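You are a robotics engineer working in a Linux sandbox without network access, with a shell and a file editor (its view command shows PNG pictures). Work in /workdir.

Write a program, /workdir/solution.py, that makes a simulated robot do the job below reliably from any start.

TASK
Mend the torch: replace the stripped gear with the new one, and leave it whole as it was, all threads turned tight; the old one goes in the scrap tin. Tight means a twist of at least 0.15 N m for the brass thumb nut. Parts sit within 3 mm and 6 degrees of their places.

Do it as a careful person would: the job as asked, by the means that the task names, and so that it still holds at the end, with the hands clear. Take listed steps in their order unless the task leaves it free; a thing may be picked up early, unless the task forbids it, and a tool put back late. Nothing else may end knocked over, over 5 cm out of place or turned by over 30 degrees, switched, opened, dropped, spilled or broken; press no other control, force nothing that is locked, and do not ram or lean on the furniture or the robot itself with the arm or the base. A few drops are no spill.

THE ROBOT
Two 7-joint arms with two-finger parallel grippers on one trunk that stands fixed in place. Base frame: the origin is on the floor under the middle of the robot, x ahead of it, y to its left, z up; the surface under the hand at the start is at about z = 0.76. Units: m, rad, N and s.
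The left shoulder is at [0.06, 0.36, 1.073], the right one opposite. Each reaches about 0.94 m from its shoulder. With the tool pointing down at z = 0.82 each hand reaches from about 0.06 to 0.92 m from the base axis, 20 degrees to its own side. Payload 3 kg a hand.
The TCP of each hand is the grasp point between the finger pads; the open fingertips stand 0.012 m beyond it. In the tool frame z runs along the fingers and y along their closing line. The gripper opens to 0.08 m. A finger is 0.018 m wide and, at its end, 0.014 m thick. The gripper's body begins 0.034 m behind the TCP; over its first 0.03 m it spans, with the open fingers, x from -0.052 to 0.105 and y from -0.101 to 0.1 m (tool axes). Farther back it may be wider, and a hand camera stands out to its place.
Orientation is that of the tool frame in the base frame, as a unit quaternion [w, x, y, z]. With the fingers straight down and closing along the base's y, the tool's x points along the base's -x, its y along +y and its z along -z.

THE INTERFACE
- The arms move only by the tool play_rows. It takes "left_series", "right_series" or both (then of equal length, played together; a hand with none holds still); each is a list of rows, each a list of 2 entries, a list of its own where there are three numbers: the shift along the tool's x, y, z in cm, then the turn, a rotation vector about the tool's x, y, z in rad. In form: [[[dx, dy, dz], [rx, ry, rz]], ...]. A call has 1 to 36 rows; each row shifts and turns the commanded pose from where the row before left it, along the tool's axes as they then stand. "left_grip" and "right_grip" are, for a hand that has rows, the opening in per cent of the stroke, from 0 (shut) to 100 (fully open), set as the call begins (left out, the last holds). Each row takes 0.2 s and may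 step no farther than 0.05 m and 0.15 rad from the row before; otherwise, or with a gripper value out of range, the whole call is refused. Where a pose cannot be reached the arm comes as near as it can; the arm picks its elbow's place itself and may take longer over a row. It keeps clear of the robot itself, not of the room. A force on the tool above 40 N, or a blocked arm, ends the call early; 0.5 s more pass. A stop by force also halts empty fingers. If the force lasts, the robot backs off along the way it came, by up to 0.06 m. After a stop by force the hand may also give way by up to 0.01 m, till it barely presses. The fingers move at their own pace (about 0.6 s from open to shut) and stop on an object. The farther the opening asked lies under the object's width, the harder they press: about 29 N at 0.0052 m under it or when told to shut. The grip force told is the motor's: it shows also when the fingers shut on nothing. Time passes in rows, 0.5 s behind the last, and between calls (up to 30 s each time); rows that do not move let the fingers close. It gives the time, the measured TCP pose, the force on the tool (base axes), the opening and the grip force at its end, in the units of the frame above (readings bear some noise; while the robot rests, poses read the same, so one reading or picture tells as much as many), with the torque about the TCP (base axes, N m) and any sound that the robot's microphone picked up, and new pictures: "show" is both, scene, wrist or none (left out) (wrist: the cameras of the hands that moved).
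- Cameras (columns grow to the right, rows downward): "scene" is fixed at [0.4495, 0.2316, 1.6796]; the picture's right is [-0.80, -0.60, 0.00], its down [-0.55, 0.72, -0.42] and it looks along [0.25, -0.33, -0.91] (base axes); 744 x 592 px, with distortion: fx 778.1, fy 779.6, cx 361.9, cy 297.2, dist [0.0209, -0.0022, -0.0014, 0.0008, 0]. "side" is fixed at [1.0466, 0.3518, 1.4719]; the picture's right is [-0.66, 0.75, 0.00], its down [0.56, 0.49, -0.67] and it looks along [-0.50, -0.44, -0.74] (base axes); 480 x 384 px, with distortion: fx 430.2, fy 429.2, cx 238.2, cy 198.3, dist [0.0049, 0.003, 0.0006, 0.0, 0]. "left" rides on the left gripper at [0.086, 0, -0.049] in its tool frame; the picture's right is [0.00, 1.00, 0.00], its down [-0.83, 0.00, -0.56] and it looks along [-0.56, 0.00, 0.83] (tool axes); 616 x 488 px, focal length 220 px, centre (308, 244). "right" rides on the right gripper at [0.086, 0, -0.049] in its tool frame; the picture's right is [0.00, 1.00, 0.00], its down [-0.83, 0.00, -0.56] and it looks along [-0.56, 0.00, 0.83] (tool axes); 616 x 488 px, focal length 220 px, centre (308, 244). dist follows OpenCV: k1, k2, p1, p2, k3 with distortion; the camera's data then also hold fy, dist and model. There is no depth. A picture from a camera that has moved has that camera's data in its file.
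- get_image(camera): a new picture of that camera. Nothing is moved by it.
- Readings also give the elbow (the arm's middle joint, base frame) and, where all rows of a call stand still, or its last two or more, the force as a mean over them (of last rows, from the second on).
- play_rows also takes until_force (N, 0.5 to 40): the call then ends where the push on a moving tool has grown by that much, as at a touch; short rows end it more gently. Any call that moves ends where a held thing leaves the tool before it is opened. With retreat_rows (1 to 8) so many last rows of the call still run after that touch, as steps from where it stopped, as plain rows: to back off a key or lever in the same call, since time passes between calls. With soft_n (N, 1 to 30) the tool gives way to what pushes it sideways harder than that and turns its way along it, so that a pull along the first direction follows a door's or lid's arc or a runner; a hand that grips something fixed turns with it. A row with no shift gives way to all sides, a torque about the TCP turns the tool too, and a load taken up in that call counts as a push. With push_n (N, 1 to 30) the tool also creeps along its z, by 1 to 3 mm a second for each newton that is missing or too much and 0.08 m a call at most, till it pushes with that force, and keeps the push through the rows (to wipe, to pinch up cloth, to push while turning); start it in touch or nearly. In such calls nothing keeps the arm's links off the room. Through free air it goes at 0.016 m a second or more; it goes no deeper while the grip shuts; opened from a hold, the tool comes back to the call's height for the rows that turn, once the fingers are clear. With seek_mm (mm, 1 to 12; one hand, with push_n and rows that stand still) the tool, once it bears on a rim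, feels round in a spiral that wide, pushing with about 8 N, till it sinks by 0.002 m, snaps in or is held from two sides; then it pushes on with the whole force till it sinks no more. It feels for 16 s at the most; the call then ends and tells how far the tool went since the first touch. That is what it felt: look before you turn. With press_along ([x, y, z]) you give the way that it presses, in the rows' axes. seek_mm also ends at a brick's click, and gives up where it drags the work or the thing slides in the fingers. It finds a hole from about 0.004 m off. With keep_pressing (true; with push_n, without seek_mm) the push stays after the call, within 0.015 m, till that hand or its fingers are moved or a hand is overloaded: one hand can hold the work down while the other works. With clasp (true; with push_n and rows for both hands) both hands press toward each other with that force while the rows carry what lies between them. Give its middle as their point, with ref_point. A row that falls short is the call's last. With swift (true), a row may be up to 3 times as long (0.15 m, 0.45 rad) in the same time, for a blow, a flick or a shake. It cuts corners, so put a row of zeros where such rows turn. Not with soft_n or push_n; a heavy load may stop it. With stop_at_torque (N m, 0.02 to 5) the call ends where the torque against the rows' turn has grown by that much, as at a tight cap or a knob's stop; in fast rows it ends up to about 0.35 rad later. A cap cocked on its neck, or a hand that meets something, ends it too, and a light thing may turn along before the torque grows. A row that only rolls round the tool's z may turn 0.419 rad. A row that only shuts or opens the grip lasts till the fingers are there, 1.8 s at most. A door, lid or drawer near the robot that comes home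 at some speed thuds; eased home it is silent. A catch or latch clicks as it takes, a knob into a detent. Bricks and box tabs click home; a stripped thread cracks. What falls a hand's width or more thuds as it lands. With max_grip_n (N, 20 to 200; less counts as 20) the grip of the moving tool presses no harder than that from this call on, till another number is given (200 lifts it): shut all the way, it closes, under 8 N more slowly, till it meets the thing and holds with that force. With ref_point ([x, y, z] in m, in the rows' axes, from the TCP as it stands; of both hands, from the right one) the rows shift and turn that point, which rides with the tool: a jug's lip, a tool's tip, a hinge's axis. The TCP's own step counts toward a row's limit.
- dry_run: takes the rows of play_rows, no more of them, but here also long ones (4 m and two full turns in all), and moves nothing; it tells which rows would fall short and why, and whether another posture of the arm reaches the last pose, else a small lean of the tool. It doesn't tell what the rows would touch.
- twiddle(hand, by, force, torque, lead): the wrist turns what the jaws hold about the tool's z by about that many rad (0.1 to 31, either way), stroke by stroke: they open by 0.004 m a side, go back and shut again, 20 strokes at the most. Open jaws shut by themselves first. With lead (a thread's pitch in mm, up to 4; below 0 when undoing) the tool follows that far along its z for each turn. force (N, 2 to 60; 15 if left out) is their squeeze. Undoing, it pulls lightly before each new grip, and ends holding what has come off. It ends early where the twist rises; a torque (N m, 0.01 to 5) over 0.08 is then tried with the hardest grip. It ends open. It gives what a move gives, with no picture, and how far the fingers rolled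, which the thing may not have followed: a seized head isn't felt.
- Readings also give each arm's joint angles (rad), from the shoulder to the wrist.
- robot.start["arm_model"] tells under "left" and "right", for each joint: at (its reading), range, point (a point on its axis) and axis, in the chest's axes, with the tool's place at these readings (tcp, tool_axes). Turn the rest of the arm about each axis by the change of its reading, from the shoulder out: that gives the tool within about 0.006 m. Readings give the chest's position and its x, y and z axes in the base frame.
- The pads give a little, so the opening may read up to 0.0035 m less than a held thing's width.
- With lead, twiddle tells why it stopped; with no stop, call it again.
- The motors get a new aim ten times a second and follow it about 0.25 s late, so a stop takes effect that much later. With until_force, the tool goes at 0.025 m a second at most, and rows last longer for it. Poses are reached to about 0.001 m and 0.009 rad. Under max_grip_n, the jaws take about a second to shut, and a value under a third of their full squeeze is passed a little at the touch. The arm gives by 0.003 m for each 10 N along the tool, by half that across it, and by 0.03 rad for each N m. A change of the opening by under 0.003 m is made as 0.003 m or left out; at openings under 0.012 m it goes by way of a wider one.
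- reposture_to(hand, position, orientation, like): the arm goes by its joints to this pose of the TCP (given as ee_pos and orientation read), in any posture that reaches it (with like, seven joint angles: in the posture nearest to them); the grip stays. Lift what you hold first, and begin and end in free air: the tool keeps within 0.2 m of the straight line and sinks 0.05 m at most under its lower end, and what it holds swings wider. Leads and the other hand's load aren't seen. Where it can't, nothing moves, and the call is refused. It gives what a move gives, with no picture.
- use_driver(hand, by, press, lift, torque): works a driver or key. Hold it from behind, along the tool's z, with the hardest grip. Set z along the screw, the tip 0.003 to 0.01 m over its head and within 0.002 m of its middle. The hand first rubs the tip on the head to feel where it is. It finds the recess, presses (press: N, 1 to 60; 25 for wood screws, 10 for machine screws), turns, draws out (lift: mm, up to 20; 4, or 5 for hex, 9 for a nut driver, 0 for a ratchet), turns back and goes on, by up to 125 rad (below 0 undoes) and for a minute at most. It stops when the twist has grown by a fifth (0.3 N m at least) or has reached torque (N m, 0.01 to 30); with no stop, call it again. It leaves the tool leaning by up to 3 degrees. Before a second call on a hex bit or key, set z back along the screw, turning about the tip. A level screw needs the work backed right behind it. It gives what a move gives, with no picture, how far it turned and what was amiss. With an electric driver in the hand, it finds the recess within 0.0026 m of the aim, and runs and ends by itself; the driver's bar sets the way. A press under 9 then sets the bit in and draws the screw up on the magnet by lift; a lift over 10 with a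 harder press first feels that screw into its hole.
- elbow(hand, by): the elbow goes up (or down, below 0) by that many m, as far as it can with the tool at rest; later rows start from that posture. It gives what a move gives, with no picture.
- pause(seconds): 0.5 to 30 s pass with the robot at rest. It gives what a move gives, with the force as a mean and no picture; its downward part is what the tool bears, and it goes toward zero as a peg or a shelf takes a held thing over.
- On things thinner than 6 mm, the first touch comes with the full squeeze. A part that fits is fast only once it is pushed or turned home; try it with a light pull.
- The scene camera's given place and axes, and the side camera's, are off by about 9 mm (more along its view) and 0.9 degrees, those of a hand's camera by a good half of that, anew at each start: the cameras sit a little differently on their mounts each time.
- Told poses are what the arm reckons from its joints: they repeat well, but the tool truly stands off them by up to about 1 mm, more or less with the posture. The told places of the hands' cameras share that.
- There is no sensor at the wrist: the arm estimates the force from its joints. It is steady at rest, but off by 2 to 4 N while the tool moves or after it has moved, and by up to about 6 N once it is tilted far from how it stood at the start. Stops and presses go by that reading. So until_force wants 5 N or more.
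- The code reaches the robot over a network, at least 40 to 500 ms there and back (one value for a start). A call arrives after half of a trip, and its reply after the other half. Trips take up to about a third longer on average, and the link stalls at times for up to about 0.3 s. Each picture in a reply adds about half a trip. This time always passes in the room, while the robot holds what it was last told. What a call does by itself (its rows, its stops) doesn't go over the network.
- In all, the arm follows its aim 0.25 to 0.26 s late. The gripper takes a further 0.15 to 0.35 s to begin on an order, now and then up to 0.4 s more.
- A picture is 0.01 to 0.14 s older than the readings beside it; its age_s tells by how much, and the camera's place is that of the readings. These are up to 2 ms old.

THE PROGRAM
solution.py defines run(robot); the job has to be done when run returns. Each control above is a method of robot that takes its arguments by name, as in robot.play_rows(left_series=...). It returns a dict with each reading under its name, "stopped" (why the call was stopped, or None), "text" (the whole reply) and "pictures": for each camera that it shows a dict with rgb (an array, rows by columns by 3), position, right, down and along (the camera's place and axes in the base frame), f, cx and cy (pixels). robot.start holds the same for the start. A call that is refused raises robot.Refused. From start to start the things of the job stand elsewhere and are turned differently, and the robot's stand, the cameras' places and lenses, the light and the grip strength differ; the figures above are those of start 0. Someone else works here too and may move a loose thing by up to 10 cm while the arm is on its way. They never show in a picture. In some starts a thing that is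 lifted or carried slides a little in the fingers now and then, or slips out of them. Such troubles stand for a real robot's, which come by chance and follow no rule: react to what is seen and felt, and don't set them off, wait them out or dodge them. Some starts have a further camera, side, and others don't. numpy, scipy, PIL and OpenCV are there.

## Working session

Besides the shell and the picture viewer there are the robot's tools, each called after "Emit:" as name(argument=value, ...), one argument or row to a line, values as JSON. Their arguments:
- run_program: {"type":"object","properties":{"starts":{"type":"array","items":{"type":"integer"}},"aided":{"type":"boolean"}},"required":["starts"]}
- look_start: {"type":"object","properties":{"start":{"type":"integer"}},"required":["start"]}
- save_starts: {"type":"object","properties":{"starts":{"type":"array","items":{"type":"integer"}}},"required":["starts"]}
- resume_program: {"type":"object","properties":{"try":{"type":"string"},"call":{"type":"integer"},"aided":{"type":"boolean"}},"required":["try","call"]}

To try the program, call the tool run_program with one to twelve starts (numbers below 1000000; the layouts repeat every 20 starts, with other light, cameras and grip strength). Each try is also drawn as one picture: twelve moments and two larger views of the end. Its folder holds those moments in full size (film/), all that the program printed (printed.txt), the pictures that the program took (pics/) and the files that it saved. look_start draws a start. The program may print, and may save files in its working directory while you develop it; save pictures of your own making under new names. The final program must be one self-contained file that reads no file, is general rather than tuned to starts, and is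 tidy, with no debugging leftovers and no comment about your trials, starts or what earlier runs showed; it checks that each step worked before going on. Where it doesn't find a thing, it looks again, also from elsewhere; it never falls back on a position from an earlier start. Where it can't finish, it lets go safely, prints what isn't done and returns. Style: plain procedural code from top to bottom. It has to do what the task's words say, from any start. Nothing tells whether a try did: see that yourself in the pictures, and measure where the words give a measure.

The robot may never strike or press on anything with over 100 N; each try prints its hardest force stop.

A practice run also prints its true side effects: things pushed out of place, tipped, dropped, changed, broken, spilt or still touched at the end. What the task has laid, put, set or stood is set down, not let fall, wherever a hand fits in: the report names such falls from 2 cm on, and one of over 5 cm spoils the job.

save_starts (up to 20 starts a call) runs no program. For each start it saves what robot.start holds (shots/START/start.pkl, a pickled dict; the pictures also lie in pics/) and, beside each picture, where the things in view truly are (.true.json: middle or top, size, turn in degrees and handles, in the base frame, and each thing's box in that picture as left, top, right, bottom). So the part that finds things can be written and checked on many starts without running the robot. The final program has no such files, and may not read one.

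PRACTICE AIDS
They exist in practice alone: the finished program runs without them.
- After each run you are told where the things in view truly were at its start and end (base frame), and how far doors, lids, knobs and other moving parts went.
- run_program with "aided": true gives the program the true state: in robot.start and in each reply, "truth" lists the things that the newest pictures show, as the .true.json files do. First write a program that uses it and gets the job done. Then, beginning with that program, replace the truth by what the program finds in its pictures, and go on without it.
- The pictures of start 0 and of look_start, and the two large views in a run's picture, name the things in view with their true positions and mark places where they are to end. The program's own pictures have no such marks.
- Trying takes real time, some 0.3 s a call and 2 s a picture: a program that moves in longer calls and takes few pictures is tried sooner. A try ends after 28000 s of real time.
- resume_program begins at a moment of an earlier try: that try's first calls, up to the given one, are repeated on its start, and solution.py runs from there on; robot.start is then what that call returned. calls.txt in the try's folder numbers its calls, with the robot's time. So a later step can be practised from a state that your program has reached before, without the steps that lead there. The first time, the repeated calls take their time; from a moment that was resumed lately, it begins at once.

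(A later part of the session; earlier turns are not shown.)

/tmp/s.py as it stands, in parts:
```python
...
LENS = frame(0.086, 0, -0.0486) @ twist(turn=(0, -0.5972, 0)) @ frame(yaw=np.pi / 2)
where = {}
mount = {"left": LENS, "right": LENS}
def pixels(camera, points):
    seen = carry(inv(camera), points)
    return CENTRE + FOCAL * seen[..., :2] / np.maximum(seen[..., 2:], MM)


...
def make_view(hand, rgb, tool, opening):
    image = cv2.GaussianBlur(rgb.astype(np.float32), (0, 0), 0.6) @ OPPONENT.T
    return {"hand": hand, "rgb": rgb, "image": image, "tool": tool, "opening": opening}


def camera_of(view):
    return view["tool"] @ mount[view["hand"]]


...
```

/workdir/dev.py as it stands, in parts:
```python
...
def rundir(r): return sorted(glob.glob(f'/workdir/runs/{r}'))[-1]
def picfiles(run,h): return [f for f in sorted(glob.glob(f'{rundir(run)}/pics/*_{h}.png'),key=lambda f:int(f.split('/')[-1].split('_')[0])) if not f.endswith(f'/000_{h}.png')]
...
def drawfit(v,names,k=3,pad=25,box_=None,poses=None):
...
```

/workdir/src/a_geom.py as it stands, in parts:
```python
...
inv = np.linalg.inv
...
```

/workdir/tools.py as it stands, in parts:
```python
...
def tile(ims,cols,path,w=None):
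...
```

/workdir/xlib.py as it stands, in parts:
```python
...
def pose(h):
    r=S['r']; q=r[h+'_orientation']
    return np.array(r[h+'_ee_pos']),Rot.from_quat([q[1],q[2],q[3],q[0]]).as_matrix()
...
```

```bash
cd /workdir && sed -n '/> make_room/,/> take_nuts_off/p' runs/013_start0/log.txt | cut -c1-190; echo ......; sed -n '/< take_nuts_off/,$p' runs/013_start0/log.txt | cut -c1-190 | grep -v "seen_in_torch" | head -150
```

```text
> make_room
  > best_torch_place
  < best_torch_place (703.1 10.6 760.5 y-76.8) 0s
  > slide_torch (703.1 10.6 760.5 y-76.8)
    > grasp left head nut 1.3401
      #18 [64] l n=18 0.032  (701.9 67.4 880.5 y-0.3) F=[-1.2, 2.3, 2.6] Tz=-0.09 w=0.033 g=0.1  
      > find left head nut
        fit@19 body q=0.93 (717.9 10.0 760.0 y-76.7) d=[ 0.7  0.6  0.  -4.5  1.7  1.7] err [-0.4  0.3  0.1] 0.3 tilt 0
      < find True 2s
      #20 [67] l n=3   (704.5 68.1 859.2 y0.2) F=[-0.9, 0.5, 2.0] Tz=0.02 w=0.033 g=0.1  
      #21 [70] l n=8  {'until_force': 7} (704.9 68.9 828.8 y0.1) F=[-1.2, 0.4, 1.7] Tz=-0.12 w=0.033 g=0.1  
      #22 [71] l n=1 0 {'max_grip_n': 50} (704.8 69.0 828.9 y0.1) F=[-2.5, 0.7, 2.6] Tz=-0.12 w=0.0235 g=29.3  
    < grasp True 21s
    #23 [73] l n=4   (689.9 69.1 829.2 y0.1) F=[0.7, 1.0, 3.3] Tz=-0.06 w=0.0234 g=28.8  
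    #24 [74] l n=1 0.032  (689.9 68.9 827.9 y0.1) F=[-0.8, 1.3, 1.7] Tz=-0.09 w=0.0323 g=0.0  
    #25 [76] l n=5   (689.7 68.7 878.7 y0.1) F=[-0.6, -0.1, 1.6] Tz=-0.16 w=0.0323 g=0.0  
    > find left body
      fit@26 body q=0.94 (706.3 11.9 760.1 y-73.8) d=[-0.6  3.5  0.1 -2.6  2.  50.8] err [-0.2 -0.1  0.1] 0.2 tilt 0
    < find True 2s
  < slide_torch None 34s
< make_room (14.0 -0.0 -0.0 y0.0) 34s
> swing_crank 1.6500
  > grasp left crank
    #27 [81] l n=12 0.032  (714.2 -13.9 890.9 y-74.0) F=[-0.5, 1.8, 1.6] Tz=0.0 w=0.0323 g=0.1  
    > find left crank
      fit@28 body q=0.90 (707.2 12.0 760.7 y-73.8) d=[0.2 0.9 0.7 2.9 1.  0.2] err [ 0.7 -0.1  0.8] 0.2 tilt 0
    < find True 2s
    #29 [84] l n=3   (714.0 -13.2 871.1 y-73.9) F=[-1.1, -0.7, 3.3] Tz=0.07 w=0.0323 g=0.0  
    #30 [86] l n=8  {'until_force': 7} (714.2 -13.8 842.1 y-73.9) F=[-1.3, 2.2, 4.3] Tz=0.09 w=0.0323 g=0.0  
    #31 [88] l n=1 0 {'max_grip_n': 50} (714.4 -13.9 842.6 y-73.9) F=[0.1, 1.5, 4.8] Tz=-0.01 w=0.0192 g=28.9  
  < grasp True 9s
  #32 [93] l n=21   (713.7 -13.5 842.6 y20.8) F=[0.6, -0.7, 5.4] Tz=-0.06 w=0.0192 g=29.2  
  #33 [94] l n=1 0.032  (713.7 -13.3 841.2 y20.8) F=[0.6, 1.4, 2.7] Tz=-0.01 w=0.0322 g=0.0  
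  #34 [96] l n=5   (714.2 -13.6 891.8 y20.8) F=[-0.1, 0.8, 0.2] Tz=-0.07 w=0.0322 g=0.1  
  fit@35 body q=0.93 (705.7 11.6 760.4 y-73.9) d=[-0.  -1.6 -0.4 -3.3 -3.  -1.6] err [-0.8 -0.5  0.3] 0.1 tilt 0
  > seen_in_torch crank view 0.5000
    fit@35 crank q=0.85 (713.9 -12.9 771.8 y20.9) d=[ 1.1  0.6 -0.6  7.4 -4.1  3.5] 
  < seen_in_torch [  -0.7    1.    -0.6    9.     3.  1653.5] 0s
< swing_crank None 29s
> take_nuts_off
......
< take_nuts_off None 700s
> take_out cover (708.2 17.4 760.5 y-69.5)
  > pick cover
    > grasp left cover
      #314 [570] l n=13 0.028  (708.5 20.0 876.9 y-69.3) F=[0.3, 2.0, 2.2] Tz=-0.12 w=0.0275 g=0.0  
      > find left cover
        fit@315 body q=0.89 (708.3 17.9 760.8 y-69.5) d=[-0.4  0.3  0.8  0.7  1.5  0. ] err [-0.1  0.2  0.8] 0.5 tilt 0
      < find True 1s
      #316 [573] l n=3   (707.3 21.7 856.5 y-69.7) F=[-0.2, -0.6, 2.1] Tz=-0.07 w=0.0275 g=0.1  
      #317 [575] l n=8  {'until_force': 7} (706.7 21.6 827.2 y-69.1) F=[-1.1, 0.0, 2.0] Tz=0.05 w=0.0275 g=0.1  
      #318 [577] l n=1 0 {'max_grip_n': 50} (706.6 21.4 827.3 y-69.2) F=[-1.4, 0.1, 2.0] Tz=0.02 w=0.0134 g=28.9  
    < grasp True 8s
    > lift left cover
      #319 [580] l n=14   (706.6 21.4 892.0 y-69.2) F=[0.2, 1.1, 0.6] Tz=-0.1 w=0.0134 g=29.3  
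      fit@320 cover q=0.87 (707.9 17.3 836.7 y-69.4) d=[ 0.2 -0.3 -0.6  1.4  0.1  0.8] err [-0.1  0.3  0.7] -0.4 tilt 0
    < lift True 9s
  > park cover (708.2 17.4 760.5 y-69.5) [arr, arr, arr]
    > free_spot left cover (708.2 17.4 760.5 y-69.5)
    < free_spot [0.0100, (702.9 218.3 760.0 y-30.0)] 1s
    > set_down left cover (702.9 218.3 760.0 y-30.0)
      #321 [586] l n=14   (700.3 220.3 844.5 y-30.1) F=[0.2, 0.3, 1.1] Tz=-0.14 w=0.0134 g=29.0  
      fit@322 cover q=0.95 (703.9 217.9 788.8 y-30.3) d=[ 0.  -0.   0.1 -1.3 -1.6  0.9] err [-0.1 -0.1  0.8] -0.3 tilt 0
      #323 [590] l n=8  {'until_force': 7} (699.6 220.1 815.4 y-29.5) F=[-0.3, 0.9, 3.6] Tz=-0.15 w=0.0134 g=28.9  
      #324 [592] l n=1 0.028  (699.1 219.9 815.2 y-29.5) F=[-0.4, 1.1, 3.3] Tz=-0.2 w=0.0275 g=0.0  
      #325 [594] l n=5   (699.4 220.7 863.9 y-29.5) F=[0.2, 0.9, 1.5] Tz=-0.14 w=0.0275 g=0.1  
    < set_down True 22s
< take_out None 40s
> take_out bridge (708.3 17.9 760.8 y-69.5)
  > pick bridge
    > grasp left bridge
      #326 [597] l n=10 0.022  (700.0 39.2 861.3 y-69.4) F=[1.4, 0.1, 1.1] Tz=-0.23 w=0.0214 g=0.0  
      > find left bridge
        fit@327 body q=0.83 (708.7 17.3 760.3 y-69.5) d=[ 0.7  0.2  0.3 -1.8  5.9 -0.8] err [ 0.3 -0.4  0.4] 0.5 tilt 0
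      < find True 2s
      #328 [600] l n=3   (700.5 39.4 840.7 y-69.8) F=[-1.4, 0.7, 2.1] Tz=-0.04 w=0.0214 g=0.0  
      #329 [603] l n=8  {'until_force': 7} (700.8 39.7 812.1 y-69.8) F=[-1.0, 0.5, 4.2] Tz=-0.07 w=0.0214 g=0.1 STOP: stopped in row 8 (left hand): the force on the tool changed by as much a
      #330 [604] l n=1 0 {'max_grip_n': 50} (701.0 39.7 812.2 y-69.8) F=[-0.4, 0.4, 3.3] Tz=-0.09 w=0.0109 g=28.4  
    < grasp True 13s
    > lift left bridge
      #331 [607] l n=9   (700.4 39.1 854.1 y-69.8) F=[-0.5, -1.7, 0.9] Tz=-0.29 w=0.0109 g=28.7  
      fit@332 bridge q=0.97 (700.9 38.1 832.3 y-69.8) d=[ 0.2  0.5 -0.9  3.4 -5.8 -4.7] err [ 0.9 -0.9  0.3] 0.2 tilt 0
    < lift True 5s
  > park bridge (708.3 17.9 760.8 y-69.5) [arr, arr, arr]
    > free_spot left bridge (708.3 17.9 760.8 y-69.5)
    < free_spot [0.0084, (643.0 -61.8 760.0 y-30.0)] 1s
    > set_down left bridge (643.0 -61.8 760.0 y-30.0)
      #333 [612] l n=10   (643.1 -61.2 812.6 y-29.8) F=[0.3, 0.0, 2.3] Tz=-0.11 w=0.0109 g=28.7  
      fit@334 bridge q=0.94 (642.9 -61.4 791.1 y-29.7) d=[-0.4  0.1  0.4 -0.3  4.   2.5] err [-0.1 -0.4  1.1] 0.3 tilt 0
      #335 [617] l n=9  {'until_force': 7} (643.3 -61.7 781.7 y-29.8) F=[-2.1, -0.1, 3.3] Tz=-0.15 w=0.0109 g=29.2 STOP: stopped in row 9 (left hand): the force on the tool changed by as muc
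      #336 [618] l n=1 0.022  (643.3 -61.7 781.7 y-29.8) F=[-1.9, -0.1, 3.2] Tz=-0.17 w=0.0219 g=0.1  
      #337 [620] l n=5   (642.8 -61.4 831.6 y-29.8) F=[-1.0, -1.1, 2.0] Tz=-0.24 w=0.0219 g=0.0  
    < set_down True 12s
< take_out None 30s
> take_out old gear (676.6 -213.4 759.5 y61.7)
  > pick old gear
    > grasp left old gear
      #338 [622] l n=8 0.024  (706.0 25.5 845.0 y-69.8) F=[-1.3, -0.3, 1.4] Tz=-0.09 w=0.025 g=0.0  
      > find left old gear
        fit@339 body q=0.83 (708.6 17.4 760.4 y-69.6) d=[-0.2 -0.1  0.4 -1.7  2.6 -1.2] err [ 0.2 -0.2  0.5] 0.4 tilt 0
      < find True 2s
      #340 [625] l n=3   (705.2 26.5 824.7 y-69.6) F=[1.7, 1.0, 3.1] Tz=-0.03 w=0.025 g=0.0  
      #341 [628] l n=8  {'until_force': 7} (705.2 27.3 794.6 y-69.6) F=[-0.6, 0.5, 3.6] Tz=-0.1 w=0.025 g=0.0  
      #342 [630] l n=1 0 {'max_grip_n': 20} (705.1 27.3 794.6 y-69.6) F=[-0.6, 0.5, 3.6] Tz=-0.07 w=0.0118 g=17.2  
    < grasp True 8s
    > lift left old gear
      #343 [633] l n=13   (705.1 26.3 853.9 y-69.6) F=[-1.3, 0.6, 1.5] Tz=-0.21 w=0.0118 g=16.5  
      fit@344 old gear q=0.16 (705.6 26.8 832.3 y-69.7) d=[-1.6  0.6  0.8  1.3 -0.1  0. ] err [0.6 1.8 1.3]  tilt 0
    < lift True 6s
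  > park old gear (676.6 -213.4 759.5 y61.7) [arr, arr, arr, arr]
    > free_spot left old gear (676.6 -213.4 759.5 y61.7)
    < free_spot [0.0099, (628.0 -141.8 760.0 y-60.0)] 0s
    > set_down left old gear (628.0 -141.8 760.0 y-60.0)
      #345 [638] l n=14   (627.8 -139.8 812.3 y-60.0) F=[0.0, 0.8, 1.6] Tz=-0.13 w=0.0118 g=17.8  
      fit@346 old gear q=0.28 (628.6 -139.4 790.1 y-59.9) d=[-1.3  1.   0.1  0.5 45.6 -0. ] err [0.6 1.6 0.1]  tilt 0
      #347 [643] l n=9  {'until_force': 7} (628.0 -141.5 782.3 y-60.0) F=[0.2, 1.2, 4.8] Tz=-0.08 w=0.0118 g=17.2 STOP: stopped in row 9 (left hand): the force on the tool changed by as much
      #348 [644] l n=1 0.024  (628.0 -141.6 782.3 y-60.0) F=[0.1, 1.1, 4.7] Tz=-0.07 w=0.0238 g=0.1  
      #349 [646] l n=5   (627.6 -141.2 832.2 y-59.9) F=[-0.1, 1.4, -0.1] Tz=-0.23 w=0.0238 g=0.1  
    < set_down True 13s
< take_out None 27s
> mount_part new gear
  > pick new gear
    > grasp left new gear
      #350 [650] l n=19 0.024  (606.0 0.6 833.1 y59.9) F=[-1.9, -1.4, 3.3] Tz=-0.04 w=0.0238 g=0.1  
      > find left new gear
        fit@351 new gear q=0.64 (606.0 -0.9 761.7 y60.0) d=[-1.3 -1.1  1.7  0.1 -0.9  0. ] err [-1.  -1.9  1.7]  tilt 0
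      < find True 1s
      #352 [653] l n=3   (606.2 0.0 813.2 y59.7) F=[-1.7, 0.3, 4.3] Tz=-0.09 w=0.0238 g=0.1  
      #353 [656] l n=8  {'until_force': 7} (605.9 -1.2 783.9 y60.2) F=[-0.4, 2.0, 4.2] Tz=-0.07 w=0.0238 g=0.0  
      #354 [658] l n=1 0 {'max_grip_n': 20} (605.9 -1.2 784.0 y60.2) F=[-0.4, 2.0, 4.1] Tz=-0.07 w=0.011 g=19.3  
    < grasp True 9s
    > lift left new gear
      #355 [660] l n=5   (605.2 -1.2 803.7 y60.2) F=[-0.2, -0.7, 1.3] Tz=-0.27 w=0.011 g=19.0  
      fit@356 new gear q=0.35 (605.1 -1.2 781.0 y60.1) d=[ 0.1 -0.2 -0.3  1.7 -9.4  0. ] err [-0.9 -2.2  1. ]  tilt 0
    < lift True 4s
  > insert new gear (-9.5 0.0 12.0 y0.0)
    #357 [666] l n=22   (705.8 27.6 855.2 y-69.2) F=[-1.4, 1.1, 0.8] Tz=-0.11 w=0.011 g=19.4  
    > find left body
      fit@358 body q=0.89 (708.5 17.6 760.1 y-69.7) d=[-0.2 -0.1  0.1 -0.8 -1.  -1. ] err [ 0.1 -0.1  0.1] 0.3 tilt 0
    < find True 2s
    #359 [669] l n=1  {'until_force': 7} (705.3 27.1 854.7 y-69.6) F=[-1.1, 1.0, 0.6] Tz=-0.08 w=0.011 g=19.1  
    fit@360 body q=0.87 (708.4 17.4 760.3 y-69.7) d=[ 0.2 -0.1  0.2 -1.2 -0.8  0. ] err [ 0.1 -0.3  0.2] 0.3 tilt 0
    fit@360 new gear q=0.34 (704.1 28.4 833.7 y-69.8) d=[ -2.2  -0.9   1.1   0.2 -22.4   0. ] err [-1.9  3.4  2.7]  tilt 0
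    #361 [673] l n=11  {'until_force': 7} (705.2 26.8 814.2 y-69.6) F=[0.8, 1.2, 2.8] Tz=-0.08 w=0.011 g=18.9  
    fit@362 body q=0.83 (708.5 17.5 760.4 y-69.6) d=[-0.1  0.   0.1  0.1  3.5  0.7] err [ 0.1 -0.2  0.4] 0.4 tilt 0
    fit@362 new gear q=0.40 (703.8 29.4 793.9 y-69.8) d=[-3.3 -0.4  1.7  1.2 10.3  0. ] err [-2.2  4.4  3.9]  tilt 0
    #363 [676] l n=1  {'until_force': 7} (705.2 26.9 814.3 y-69.6) F=[0.8, 1.3, 2.7] Tz=-0.05 w=0.011 g=18.8  
    #364 [678] l n=6  {'until_force': 7} (705.6 26.2 795.8 y-69.1) F=[0.8, 0.1, 3.5] Tz=-0.24 w=0.011 g=19.1 STOP: stopped in row 6 (left hand): the force on the tool changed by as much as w
  < insert True 25s
  #365 [680] l n=1 0.024  (705.6 26.3 795.8 y-69.1) F=[0.6, 0.4, 3.3] Tz=-0.27 w=0.0242 g=0.1  
  #366 [682] l n=5   (705.0 26.2 845.1 y-69.1) F=[-0.1, 1.3, 1.2] Tz=-0.25 w=0.0242 g=0.0  
  fit@367 body q=0.82 (710.3 17.2 760.3 y-69.2) d=[ 0.9  1.7 -0.1 -0.8 -1.6  6.6] err [-0.3  0.5  0.3] -0.2 tilt 0
    fit@367 new gear q=0.64 (704.9 29.2 778.7 y-68.8) d=[ -4.1  -1.2   5.4  -6.1 -15.7  -0. ] err [-2.1  3.2  6.7]  tilt 0
  > pick new gear
    > grasp left new gear
      #368 [684] l n=4 0.024  (707.4 26.3 845.6 y-69.1) F=[-1.8, 0.8, 2.0] Tz=-0.22 w=0.0242 g=0.0  
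      > find left new gear
        fit@369 body q=0.80 (710.4 17.3 760.2 y-69.2) d=[-0.   0.2  0.2 -3.1  0.8  0.1] err [-0.1  0.6  0.3] -0.2 tilt 0
      < find True 1s
      #370 [688] l n=3   (707.6 25.6 824.8 y-68.7) F=[-2.0, 0.3, 5.4] Tz=-0.1 w=0.0242 g=0.0  
      #371 [690] l n=8  {'until_force': 7} (707.4 25.7 795.3 y-68.7) F=[-1.1, 1.9, 5.8] Tz=-0.09 w=0.0242 g=0.1  
      #372 [692] l n=1 0 {'max_grip_n': 20} (707.5 25.7 795.4 y-68.7) F=[-0.8, 1.8, 5.7] Tz=-0.1 w=0.011 g=18.0  
    < grasp True 7s
    > lift left new gear
      #373 [695] l n=12   (707.1 26.2 855.4 y-68.7) F=[-0.3, 0.5, 1.3] Tz=-0.32 w=0.011 g=18.7  
      fit@374 new gear q=0.31 (705.0 29.8 834.6 y-68.8) d=[-4.4 -0.8  1.4  0.1 15.3  0. ] err [-2.   3.8  2.6]  tilt 0
    < lift True 7s
  > insert new gear (-9.5 0.0 12.0 y0.0)
    #375 [698] l n=4   (706.9 26.0 854.1 y-69.1) F=[-1.4, -0.3, 2.4] Tz=-0.26 w=0.011 g=18.0  
    > find left body
      fit@376 body q=0.87 (710.3 17.1 760.4 y-69.2) d=[ 0.1 -0.2  0.4 -1.4 -0.7 -0.1] err [-0.2  0.4  0.4] -0.2 tilt 0
    < find True 2s
    #377 [701] l n=1  {'until_force': 7} (707.0 26.0 854.2 y-69.1) F=[-0.8, -0.3, 2.6] Tz=-0.24 w=0.011 g=18.2  
    fit@378 body q=0.84 (710.4 17.0 760.4 y-69.2) d=[ 0.1  0.1  0.  -0.4 -0.3  0.1] err [-0.1  0.3  0.4] -0.2 tilt 0
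    fit@378 new gear q=0.36 (705.2 29.8 833.8 y-69.3) d=[-4.4 -0.8  1.5  0.6 13.5 -0. ] err [-1.8  3.8  2.8]  tilt 1
    #379 [705] l n=10  {'until_force': 7} (706.7 25.6 813.8 y-69.2) F=[-1.9, 1.4, 4.8] Tz=-0.19 w=0.011 g=18.5  
    fit@380 body q=0.84 (710.3 17.3 760.0 y-69.2) d=[-0.3 -0.  -0.5 -1.1  3.   0.5] err [-0.3  0.6  0. ] -0.2 tilt 0
    fit@380 new gear q=0.42 (704.7 29.1 793.1 y-69.3) d=[-3.7 -1.2  1.3  0.3 -8.1 -0. ] err [-2.3  3.1  3.1]  tilt 1
    #381 [708] l n=1  {'until_force': 7} (706.7 25.7 813.9 y-69.1) F=[-1.9, 1.2, 4.7] Tz=-0.18 w=0.011 g=18.3  
    #382 [710] l n=6  {'until_force': 7} (706.9 26.1 795.1 y-69.2) F=[-3.0, -0.2, 7.9] Tz=-0.18 w=0.011 g=17.9  
  < insert True 19s
  #383 [711] l n=1 0.024  (706.9 26.2 795.1 y-69.2) F=[-2.2, -0.7, 3.8] Tz=-0.18 w=0.0242 g=0.0  
  #384 [713] l n=5   (706.8 26.4 842.7 y-69.1) F=[-0.3, 1.3, 1.6] Tz=-0.23 w=0.0242 g=0.1  
  fit@385 body q=0.81 (710.0 17.4 760.1 y-69.3) d=[-0.2 -0.3  0.1 -0.8 -1.  -1. ] err [-0.6  0.6  0.2] -0.3 tilt 0
    fit@385 new gear q=0.73 (704.6 31.8 780.5 y-69.5) d=[ -5.7  -0.2   7.3  -2.2 -41.1  -0. ] err [-2.4  5.8  8.5]  tilt 0
  > pick new gear
    > grasp left new gear
      #386 [716] l n=4 0.024  (706.5 26.7 845.3 y-69.2) F=[-1.4, 2.1, 1.4] Tz=-0.21 w=0.0242 g=0.1  
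      > find left new gear
        fit@387 body q=0.81 (710.3 17.4 759.9 y-69.3) d=[ 0.1  0.3 -0.1 -1.9  0.8 -0. ] err [-0.3  0.7 -0.1] -0.3 tilt 0
      < find True 1s
```

```bash
cd /workdir && cat dev.py tools.py && sed -n 40,52p runs/013_start14/calls.txt | cut -c1-400
```

```text
import sys,glob,os,pickle,time,json; sys.path.insert(0,'/workdir')
for f in sorted(glob.glob('/workdir/src/*.py')): exec(compile(open(f).read(),f,'exec'))
from tools import tile,label,zoom,start,truth
from PIL import Image
np.set_printoptions(precision=2,suppress=True,linewidth=200)
def rundir(r): return sorted(glob.glob(f'/workdir/runs/{r}'))[-1]
def picfiles(run,h): return [f for f in sorted(glob.glob(f'{rundir(run)}/pics/*_{h}.png'),key=lambda f:int(f.split('/')[-1].split('_')[0])) if not f.endswith(f'/000_{h}.png')]
def PV(run,h,k,opening,tool=None):
    f=picfiles(run,h)[k]
    if tool is None:
        c=json.load(open(f[:-4]+'.json')); tool=twist(c['position'],Rotation.from_matrix(np.transpose([c[a] for a in('right','down','along')])).as_rotvec())@inv(LENS)
    v=make_view(h,np.array(Image.open(f).convert('RGB')),tool,opening); v['name']=run[:3]+run[9:]+f' {h[0]}{k}'; return v
def drawfit(v,names,k=3,pad=25,box_=None,poses=None):
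    P,n,st,src=visible_edges(v,names,poses or where); uv=pixels(camera_of(v),P)
    if len(P)==0: return v['rgb'].copy()
    o,c=find_edges(v['image'],uv,n,st,3)
    x0,y0=np.maximum(uv.min(0)-pad,0).astype(int); x1,y1=np.minimum(uv.max(0)+pad,[616,488]).astype(int)
    if box_: x0,y0,x1,y1=box_
    z=zoom(v['rgb'],x0,y0,x1,y1,k,.8,0)
    for (a,b),oo,cc in zip(uv,o,c): cv2.circle(z,(int((a-x0+.5)*k),int((b-y0+.5)*k)),1,(0,255,0) if cc>0 and abs(oo)<1.5 else (255,0,255),-1)
    return label(z,v.get('name',''),col=(0,255,255))
import numpy as np, cv2, json, pickle, glob, os
from PIL import Image
def start(i): return pickle.load(open(f'/workdir/shots/{i}/start.pkl','rb'))
def truth(i):
    d={}
    for f in glob.glob(f'/workdir/shots/{i}/pics/*.true.json'):
        for o in json.load(open(f))['things']:
            n=o['name']
            if n in d and n=='brass thumb nut' and d[n]['centre']!=o['centre']: n+='2'
            d[n]=o
    return d
def loadpic(path):
    c=json.load(open(path[:-4]+'.json'))
    for k in ('position','right','down','along','dist'):
        if k in c: c[k]=np.array(c[k],float)
    c['rgb']=np.array(Image.open(path).convert('RGB'))
    return c
def proj(c,P):
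    P=np.asarray(P,float)-c['position']
    z=P@c['along']; x=P@c['right']/z; y=P@c['down']/z
    if 'dist' in c:
        k1,k2,p1,p2,k3=c['dist']; r=x*x+y*y; g=1+k1*r+k2*r*r+k3*r**3
        x,y=x*g+2*p1*x*y+p2*(r+2*x*x), y*g+p1*(r+2*y*y)+2*p2*x*y
    return np.stack([c['cx']+c['f']*x,c['cy']+c.get('fy',c['f'])*y],-1)
def ray(c,uv):
    uv=np.asarray(uv,float)
    x=(uv[...,0]-c['cx'])/c['f']; y=(uv[...,1]-c['cy'])/c.get('fy',c['f'])
    if 'dist' in c:
        k1,k2,p1,p2,k3=c['dist']; x0,y0=x,y
        for _ in range(5):
            r=x*x+y*y; g=1+k1*r+k2*r*r+k3*r**3
            x,y=(x0-2*p1*x*y-p2*(r+2*x*x))/g,(y0-p1*(r+2*y*y)-2*p2*x*y)/g
    return x[...,None]*c['right']+y[...,None]*c['down']+c['along']
def onz(c,uv,z):
    d=ray(c,uv); return c['position']+d*((z-c['position'][2])/d[...,2])[...,None]
def ortho(c,o,ex,ey,nx,ny):
    gx,gy=np.meshgrid(np.arange(nx),np.arange(ny))
    P=np.asarray(o)+gx[...,None]*np.asarray(ex)+gy[...,None]*np.asarray(ey)
    uv=proj(c,P).astype(np.float32)
    return cv2.remap(c['rgb'],uv[...,0],uv[...,1],cv2.INTER_CUBIC)
def tile(ims,cols,path,w=None):
    if w: ims=[cv2.resize(i,(w,int(i.shape[0]*w/i.shape[1])),interpolation=cv2.INTER_AREA if i.shape[1]>w else cv2.INTER_CUBIC) for i in ims]
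    H=max(i.shape[0] for i in ims); W=max(i.shape[1] for i in ims)
    rows=(len(ims)+cols-1)//cols
    o=np.zeros((rows*H,cols*W,3),np.uint8)
    for k,i in enumerate(ims):
        if i.ndim==2: i=np.dstack([i]*3)
        o[k//cols*H:k//cols*H+i.shape[0],k%cols*W:k%cols*W+i.shape[1]]=i
    Image.fromarray(o).save(path)
def label(im,t,xy=(3,14),col=(255,255,255),s=0.5):
    im=np.ascontiguousarray(im); cv2.putText(im,str(t),xy,0,s,col,1,cv2.LINE_AA); return im
def zoom(im,x0,y0,x1,y1,k,gamma=1,grid=10):
    z=cv2.resize(im[y0:y1,x0:x1],None,fx=k,fy=k,interpolation=cv2.INTER_CUBIC)
    z=np.ascontiguousarray((255*(z/255.)**gamma).astype(np.uint8))
    if grid:
        for x in range(-(-x0//grid)*grid,x1,grid):
            X=int((x-x0+.5)*k); cv2.line(z,(X,0),(X,8),(0,255,0)); 
            if x%(2*grid)==0: cv2.putText(z,str(x),(X-12,20),0,.4,(0,255,0))
        for y in range(-(-y0//grid)*grid,y1,grid):
            Y=int((y-y0+.5)*k); cv2.line(z,(0,Y),(8,Y),(0,255,0)); cv2.putText(z,str(y),(10,Y+4),0,.4,(0,255,0))
    return z
40 105.6 s play_rows
41 107.2 s play_rows
42 109.4 s play_rows
43 110.6 s play_rows
44 112.7 s play_rows
45 115.5 s play_rows
46 117.6 s play_rows
47 120.7 s play_rows
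48 121.5 s play_rows
49 122.9 s play_rows
50 124.1 s play_rows
51 125.5 s play_rows
52 132.8 s play_rows
```

```bash
cd /workdir && cat >> dev.py <<'E'
def fits(run): return pickle.load(open(rundir(run)+'/fits.pkl','rb'))
def lookcalls(run):
    """call number -> picture file of each look"""
    return None
def loadview(run,v):
    fs=picfiles(run,v['hand']); key=(run,v['hand'])
    if key not in _cams: _cams[key]=np.array([json.load(open(f[:-4]+'.json'))['position']+json.load(open(f[:-4]+'.json'))['right'] for f in fs])
    if 'k' in v: k=v['k']
    else:
        c=v['tool']@LENS; d=_cams[key]-np.r_[c[:3,3],c[:3,0]]
        tools_=_cams[key]
        k=None
    return fs,k
_cams={}
E
ls runs/013_start0/pics | sed -n '1,12p;200,215p'; cat runs/013_start0/pics/020_left.json; grep -c . runs/013_start0/calls.txt
```

```text
000_left.json
000_left.png
000_right.json
000_right.png
000_scene.json
000_scene.png
000_side.json
000_side.png
004_left.json
004_left.png
008_right.json
008_right.png
425cat: runs/013_start0/pics/020_left.json: No such file or directory
```

```bash
cd /workdir && python3 - <<'E'
s=open('dev.py').read()
s=s[:s.index('def fits(run)')]
s+='''def fits(run): return pickle.load(open(rundir(run)+'/fits.pkl','rb'))
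_maps={}
def picmap(run):
    if run not in _maps:
        fs=sorted([f for f in glob.glob(f'{rundir(run)}/pics/*.png') if f.endswith(('left.png','right.png')) and not f.split('/')[-1].startswith('000')],key=lambda f:int(f.split('/')[-1].split('_')[0]))
        _maps[run]={int(f.split('/')[-1].split('_')[0])-i-1:f for i,f in enumerate(fs)}
    return _maps[run]
def loadview(run,v):
    f=v.get('file') and rundir(run)+'/'+v['file'] or picmap(run)[v['call']]
    w=make_view(v['hand'],np.array(Image.open(f).convert('RGB')),v['tool'],v['opening']); w['name']=f"{run[:3]}s{run[9:]}@{v['call']}"; w['truth']=v['truth']; w['call']=v['call']; w['file']=f
    return w
def restore(run,F):
    where.clear(); where.update(F['where']); mount.update(F['mount']); return [loadview(run,v) for v in F['views']]
def posed(names,pose): return {**where,**{n:pose@inv(where[names[0]])@where[n] for n in names}}
'''
open('dev.py','w').write(s)
E
cat > t5.py <<'E'
from dev import *
run='013_start0'; ims=[]
for F in fits(run):
    if F['names'][0] in('new gear','old gear') and F['views'][0]['call'] in (344,346,351,356,360,362,367,385):
        v=restore(run,F)[0]
        c=json.load(open(v['file'][:-4]+'.json')); print(v['call'],np.round((np.array(c['position'])-(v['tool']@LENS)[:3,3])*1e3,1))
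        u=pixels(camera_of(v),F['guess'][:3,3]+[0,0,.008]).astype(int)
        ims.append(drawfit(v,F['names'],k=3,box_=(u[0]-55,u[1]-55,u[0]+55,u[1]+55),poses=posed(F['names'],F['guess'])))
tile(ims,4,'v/a.png')
E
python3 t5.py
```

```text
344 [-0.2 -0.7  0.8]
346 [ 91.2 171.5  41.8]
351 [112.8 180.1   9.2]
356 [115.2 182.7  52.5]
360 [  1.5  -1.5 -39.1]Traceback (most recent call last):
  File "/workdir/t5.py", line 5, in <module>
    v=restore(run,F)[0]
      ~~~~~~~^^^^^^^
  File "/workdir/dev.py", line 34, in restore
    where.clear(); where.update(F['where']); mount.update(F['mount']); return [loadview(run,v) for v in F['views']]
                                                                               ~~~~~~~~^^^^^^^
  File "/workdir/dev.py", line 30, in loadview
    f=v.get('file') and rundir(run)+'/'+v['file'] or picmap(run)[v['call']]
                                                     ~~~~~~~~~~~^^^^^^^^^^^
KeyError: 362
```

View /workdir/v/a.png

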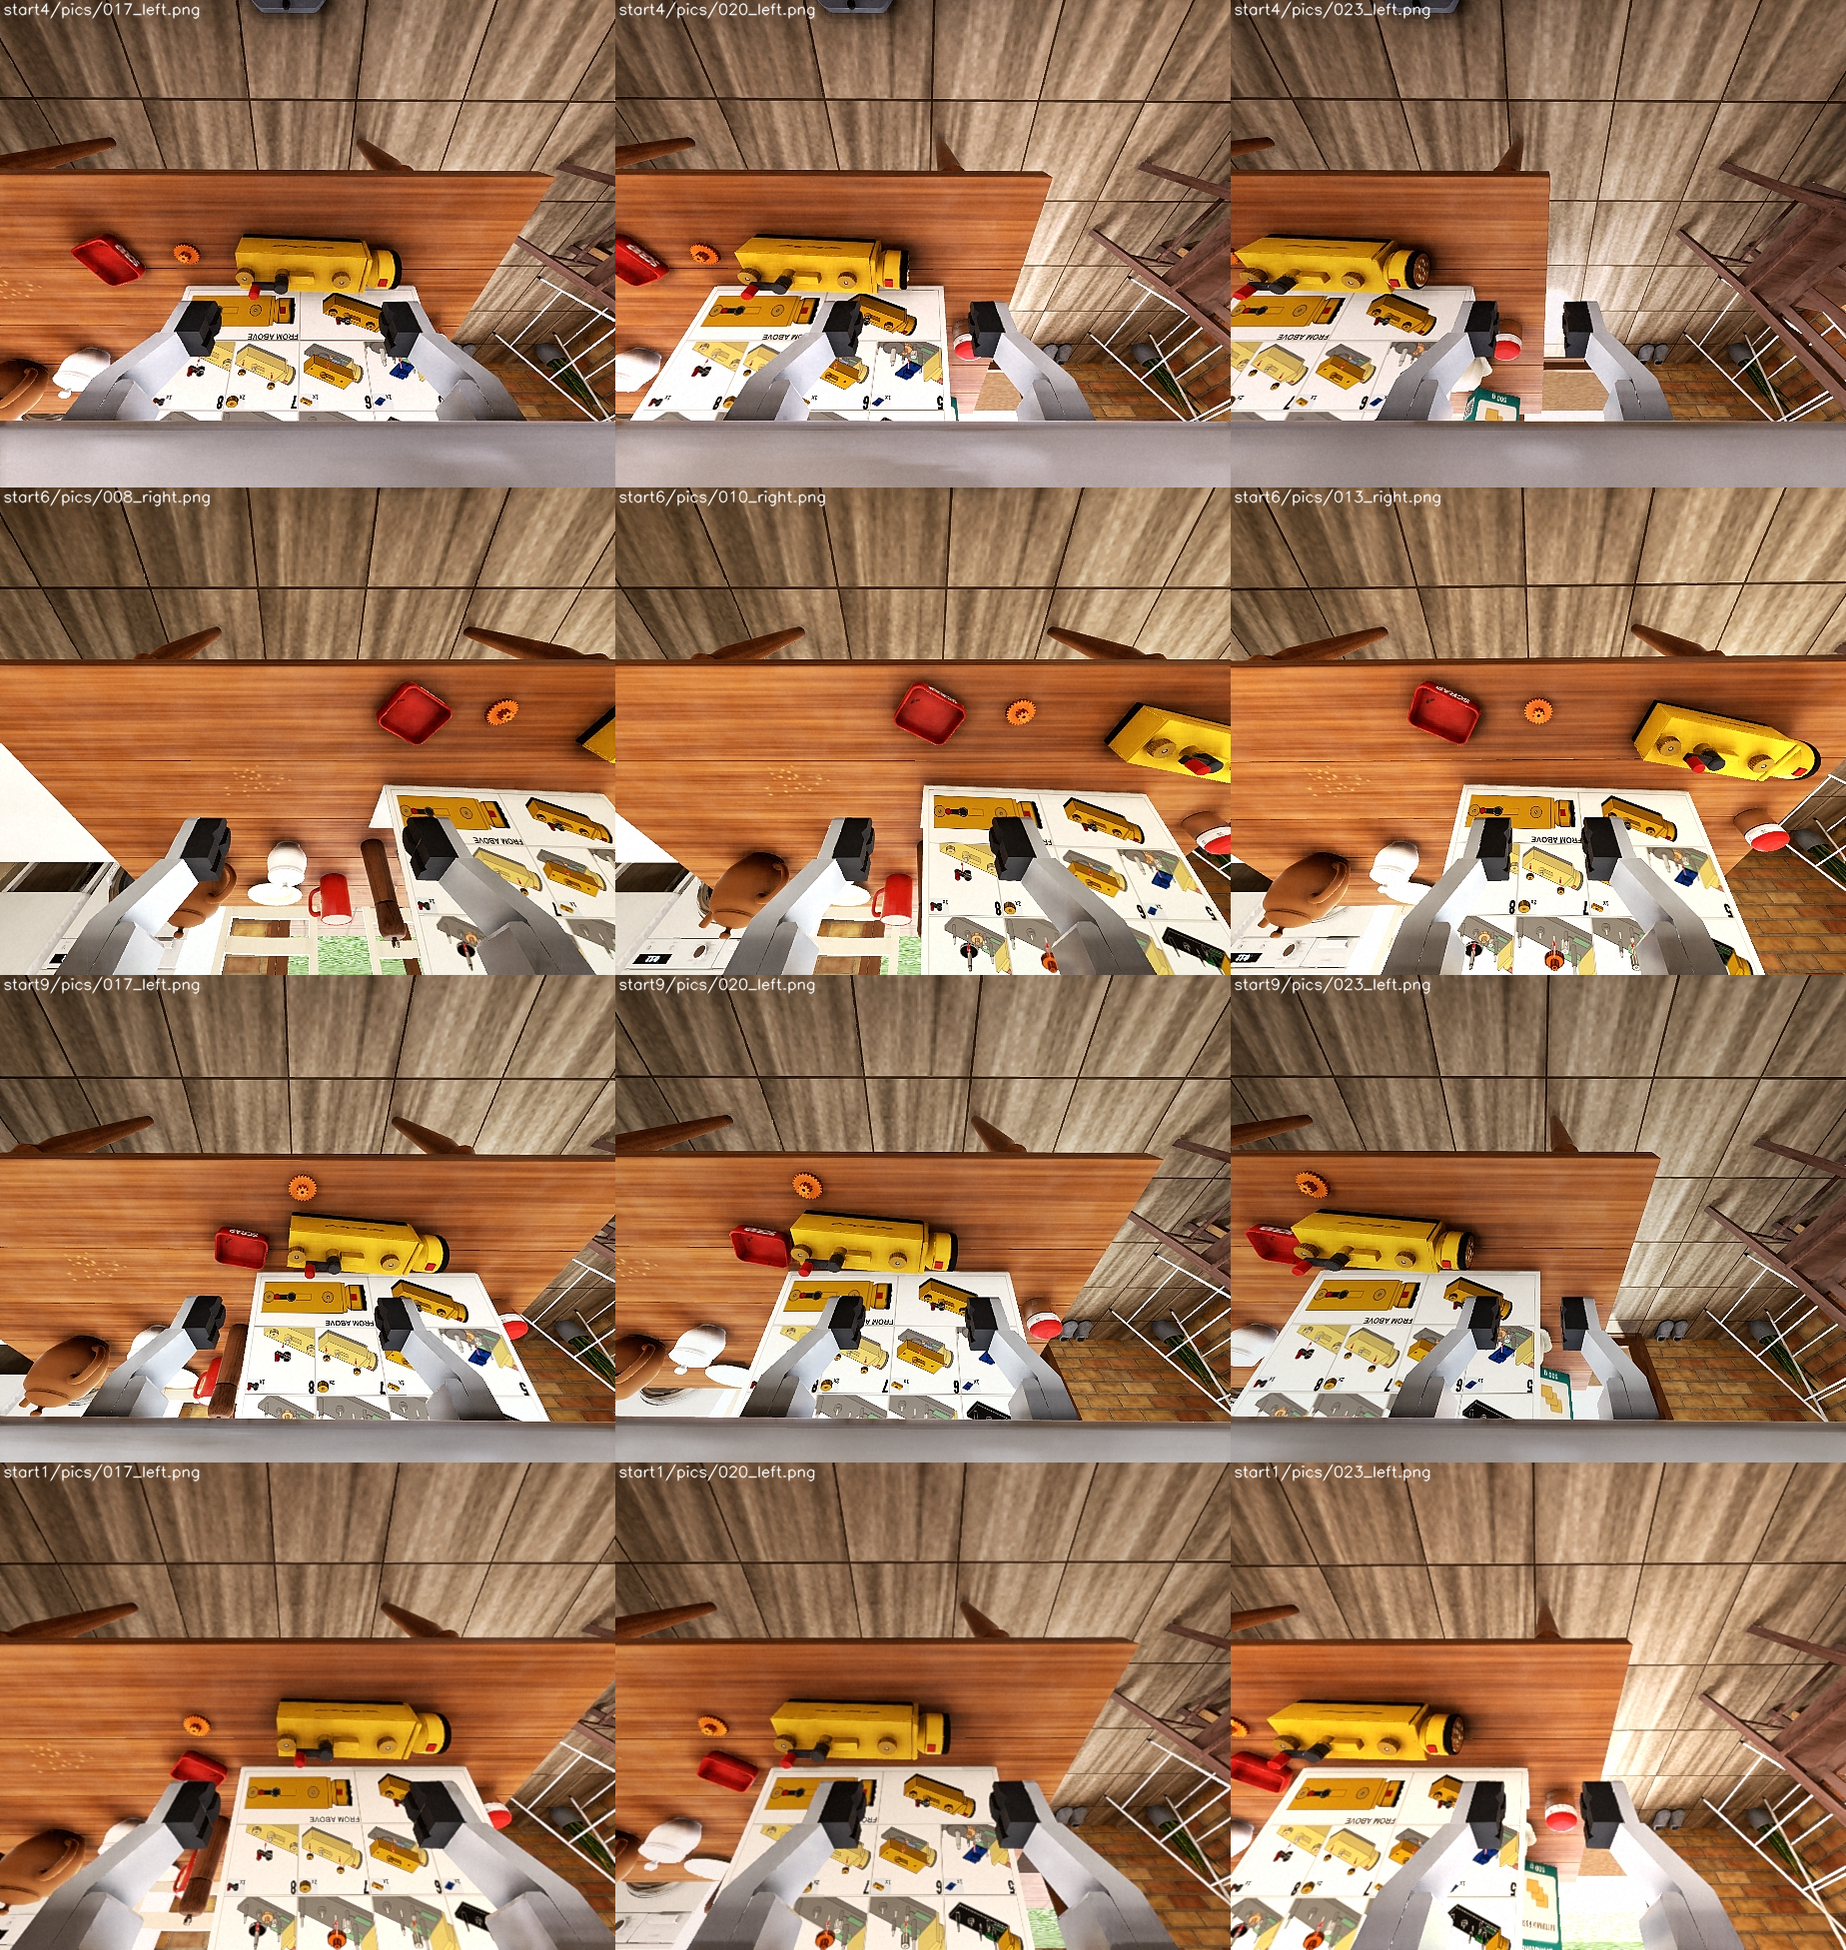

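```bash
cd /workdir && python3 - <<'E'
s=open('dev.py').read()
a=s.index("        _maps[run]={int(")
b=s.index("    return _maps[run]")
s=s[:a]+'''        import re
        L=[(int(n),int(k)) for n,k in re.findall(r'#(\\d+) \\[\\d+\\] . n=(\\d+)',open(rundir(run)+'/log.txt').read())]
        cov={c for n,k in L for c in range(n-(k+35)//36+1,n+1)}; first=min(cov)
        looks=[c for c in range(first,max(cov)+3) if c not in cov]
        if first>2:
            looks=[c for c in looks if c<=max(max(cov),max(F['views'][-1]['call'] for F in fits(run)))]; fs=fs[-len(looks):]
        _maps[run]=dict(zip(looks,fs))
'''+s[b:]
open('dev.py','w').write(s)
E
python3 t5.py
```

```text
344 [-0.2 -0.2 -0.1]
346 [-0.1 -0.2 -0.1]
351 [ 0.2 -0.  -0.1]
356 [ 0.2 -0.  -0.1]
360 [-0.2 -0.2 -0.1]
362 [-0.2 -0.2 -0.1]
367 [-0.1 -0.2 -0.1]
385 [-0.1 -0.2 -0.1]
```

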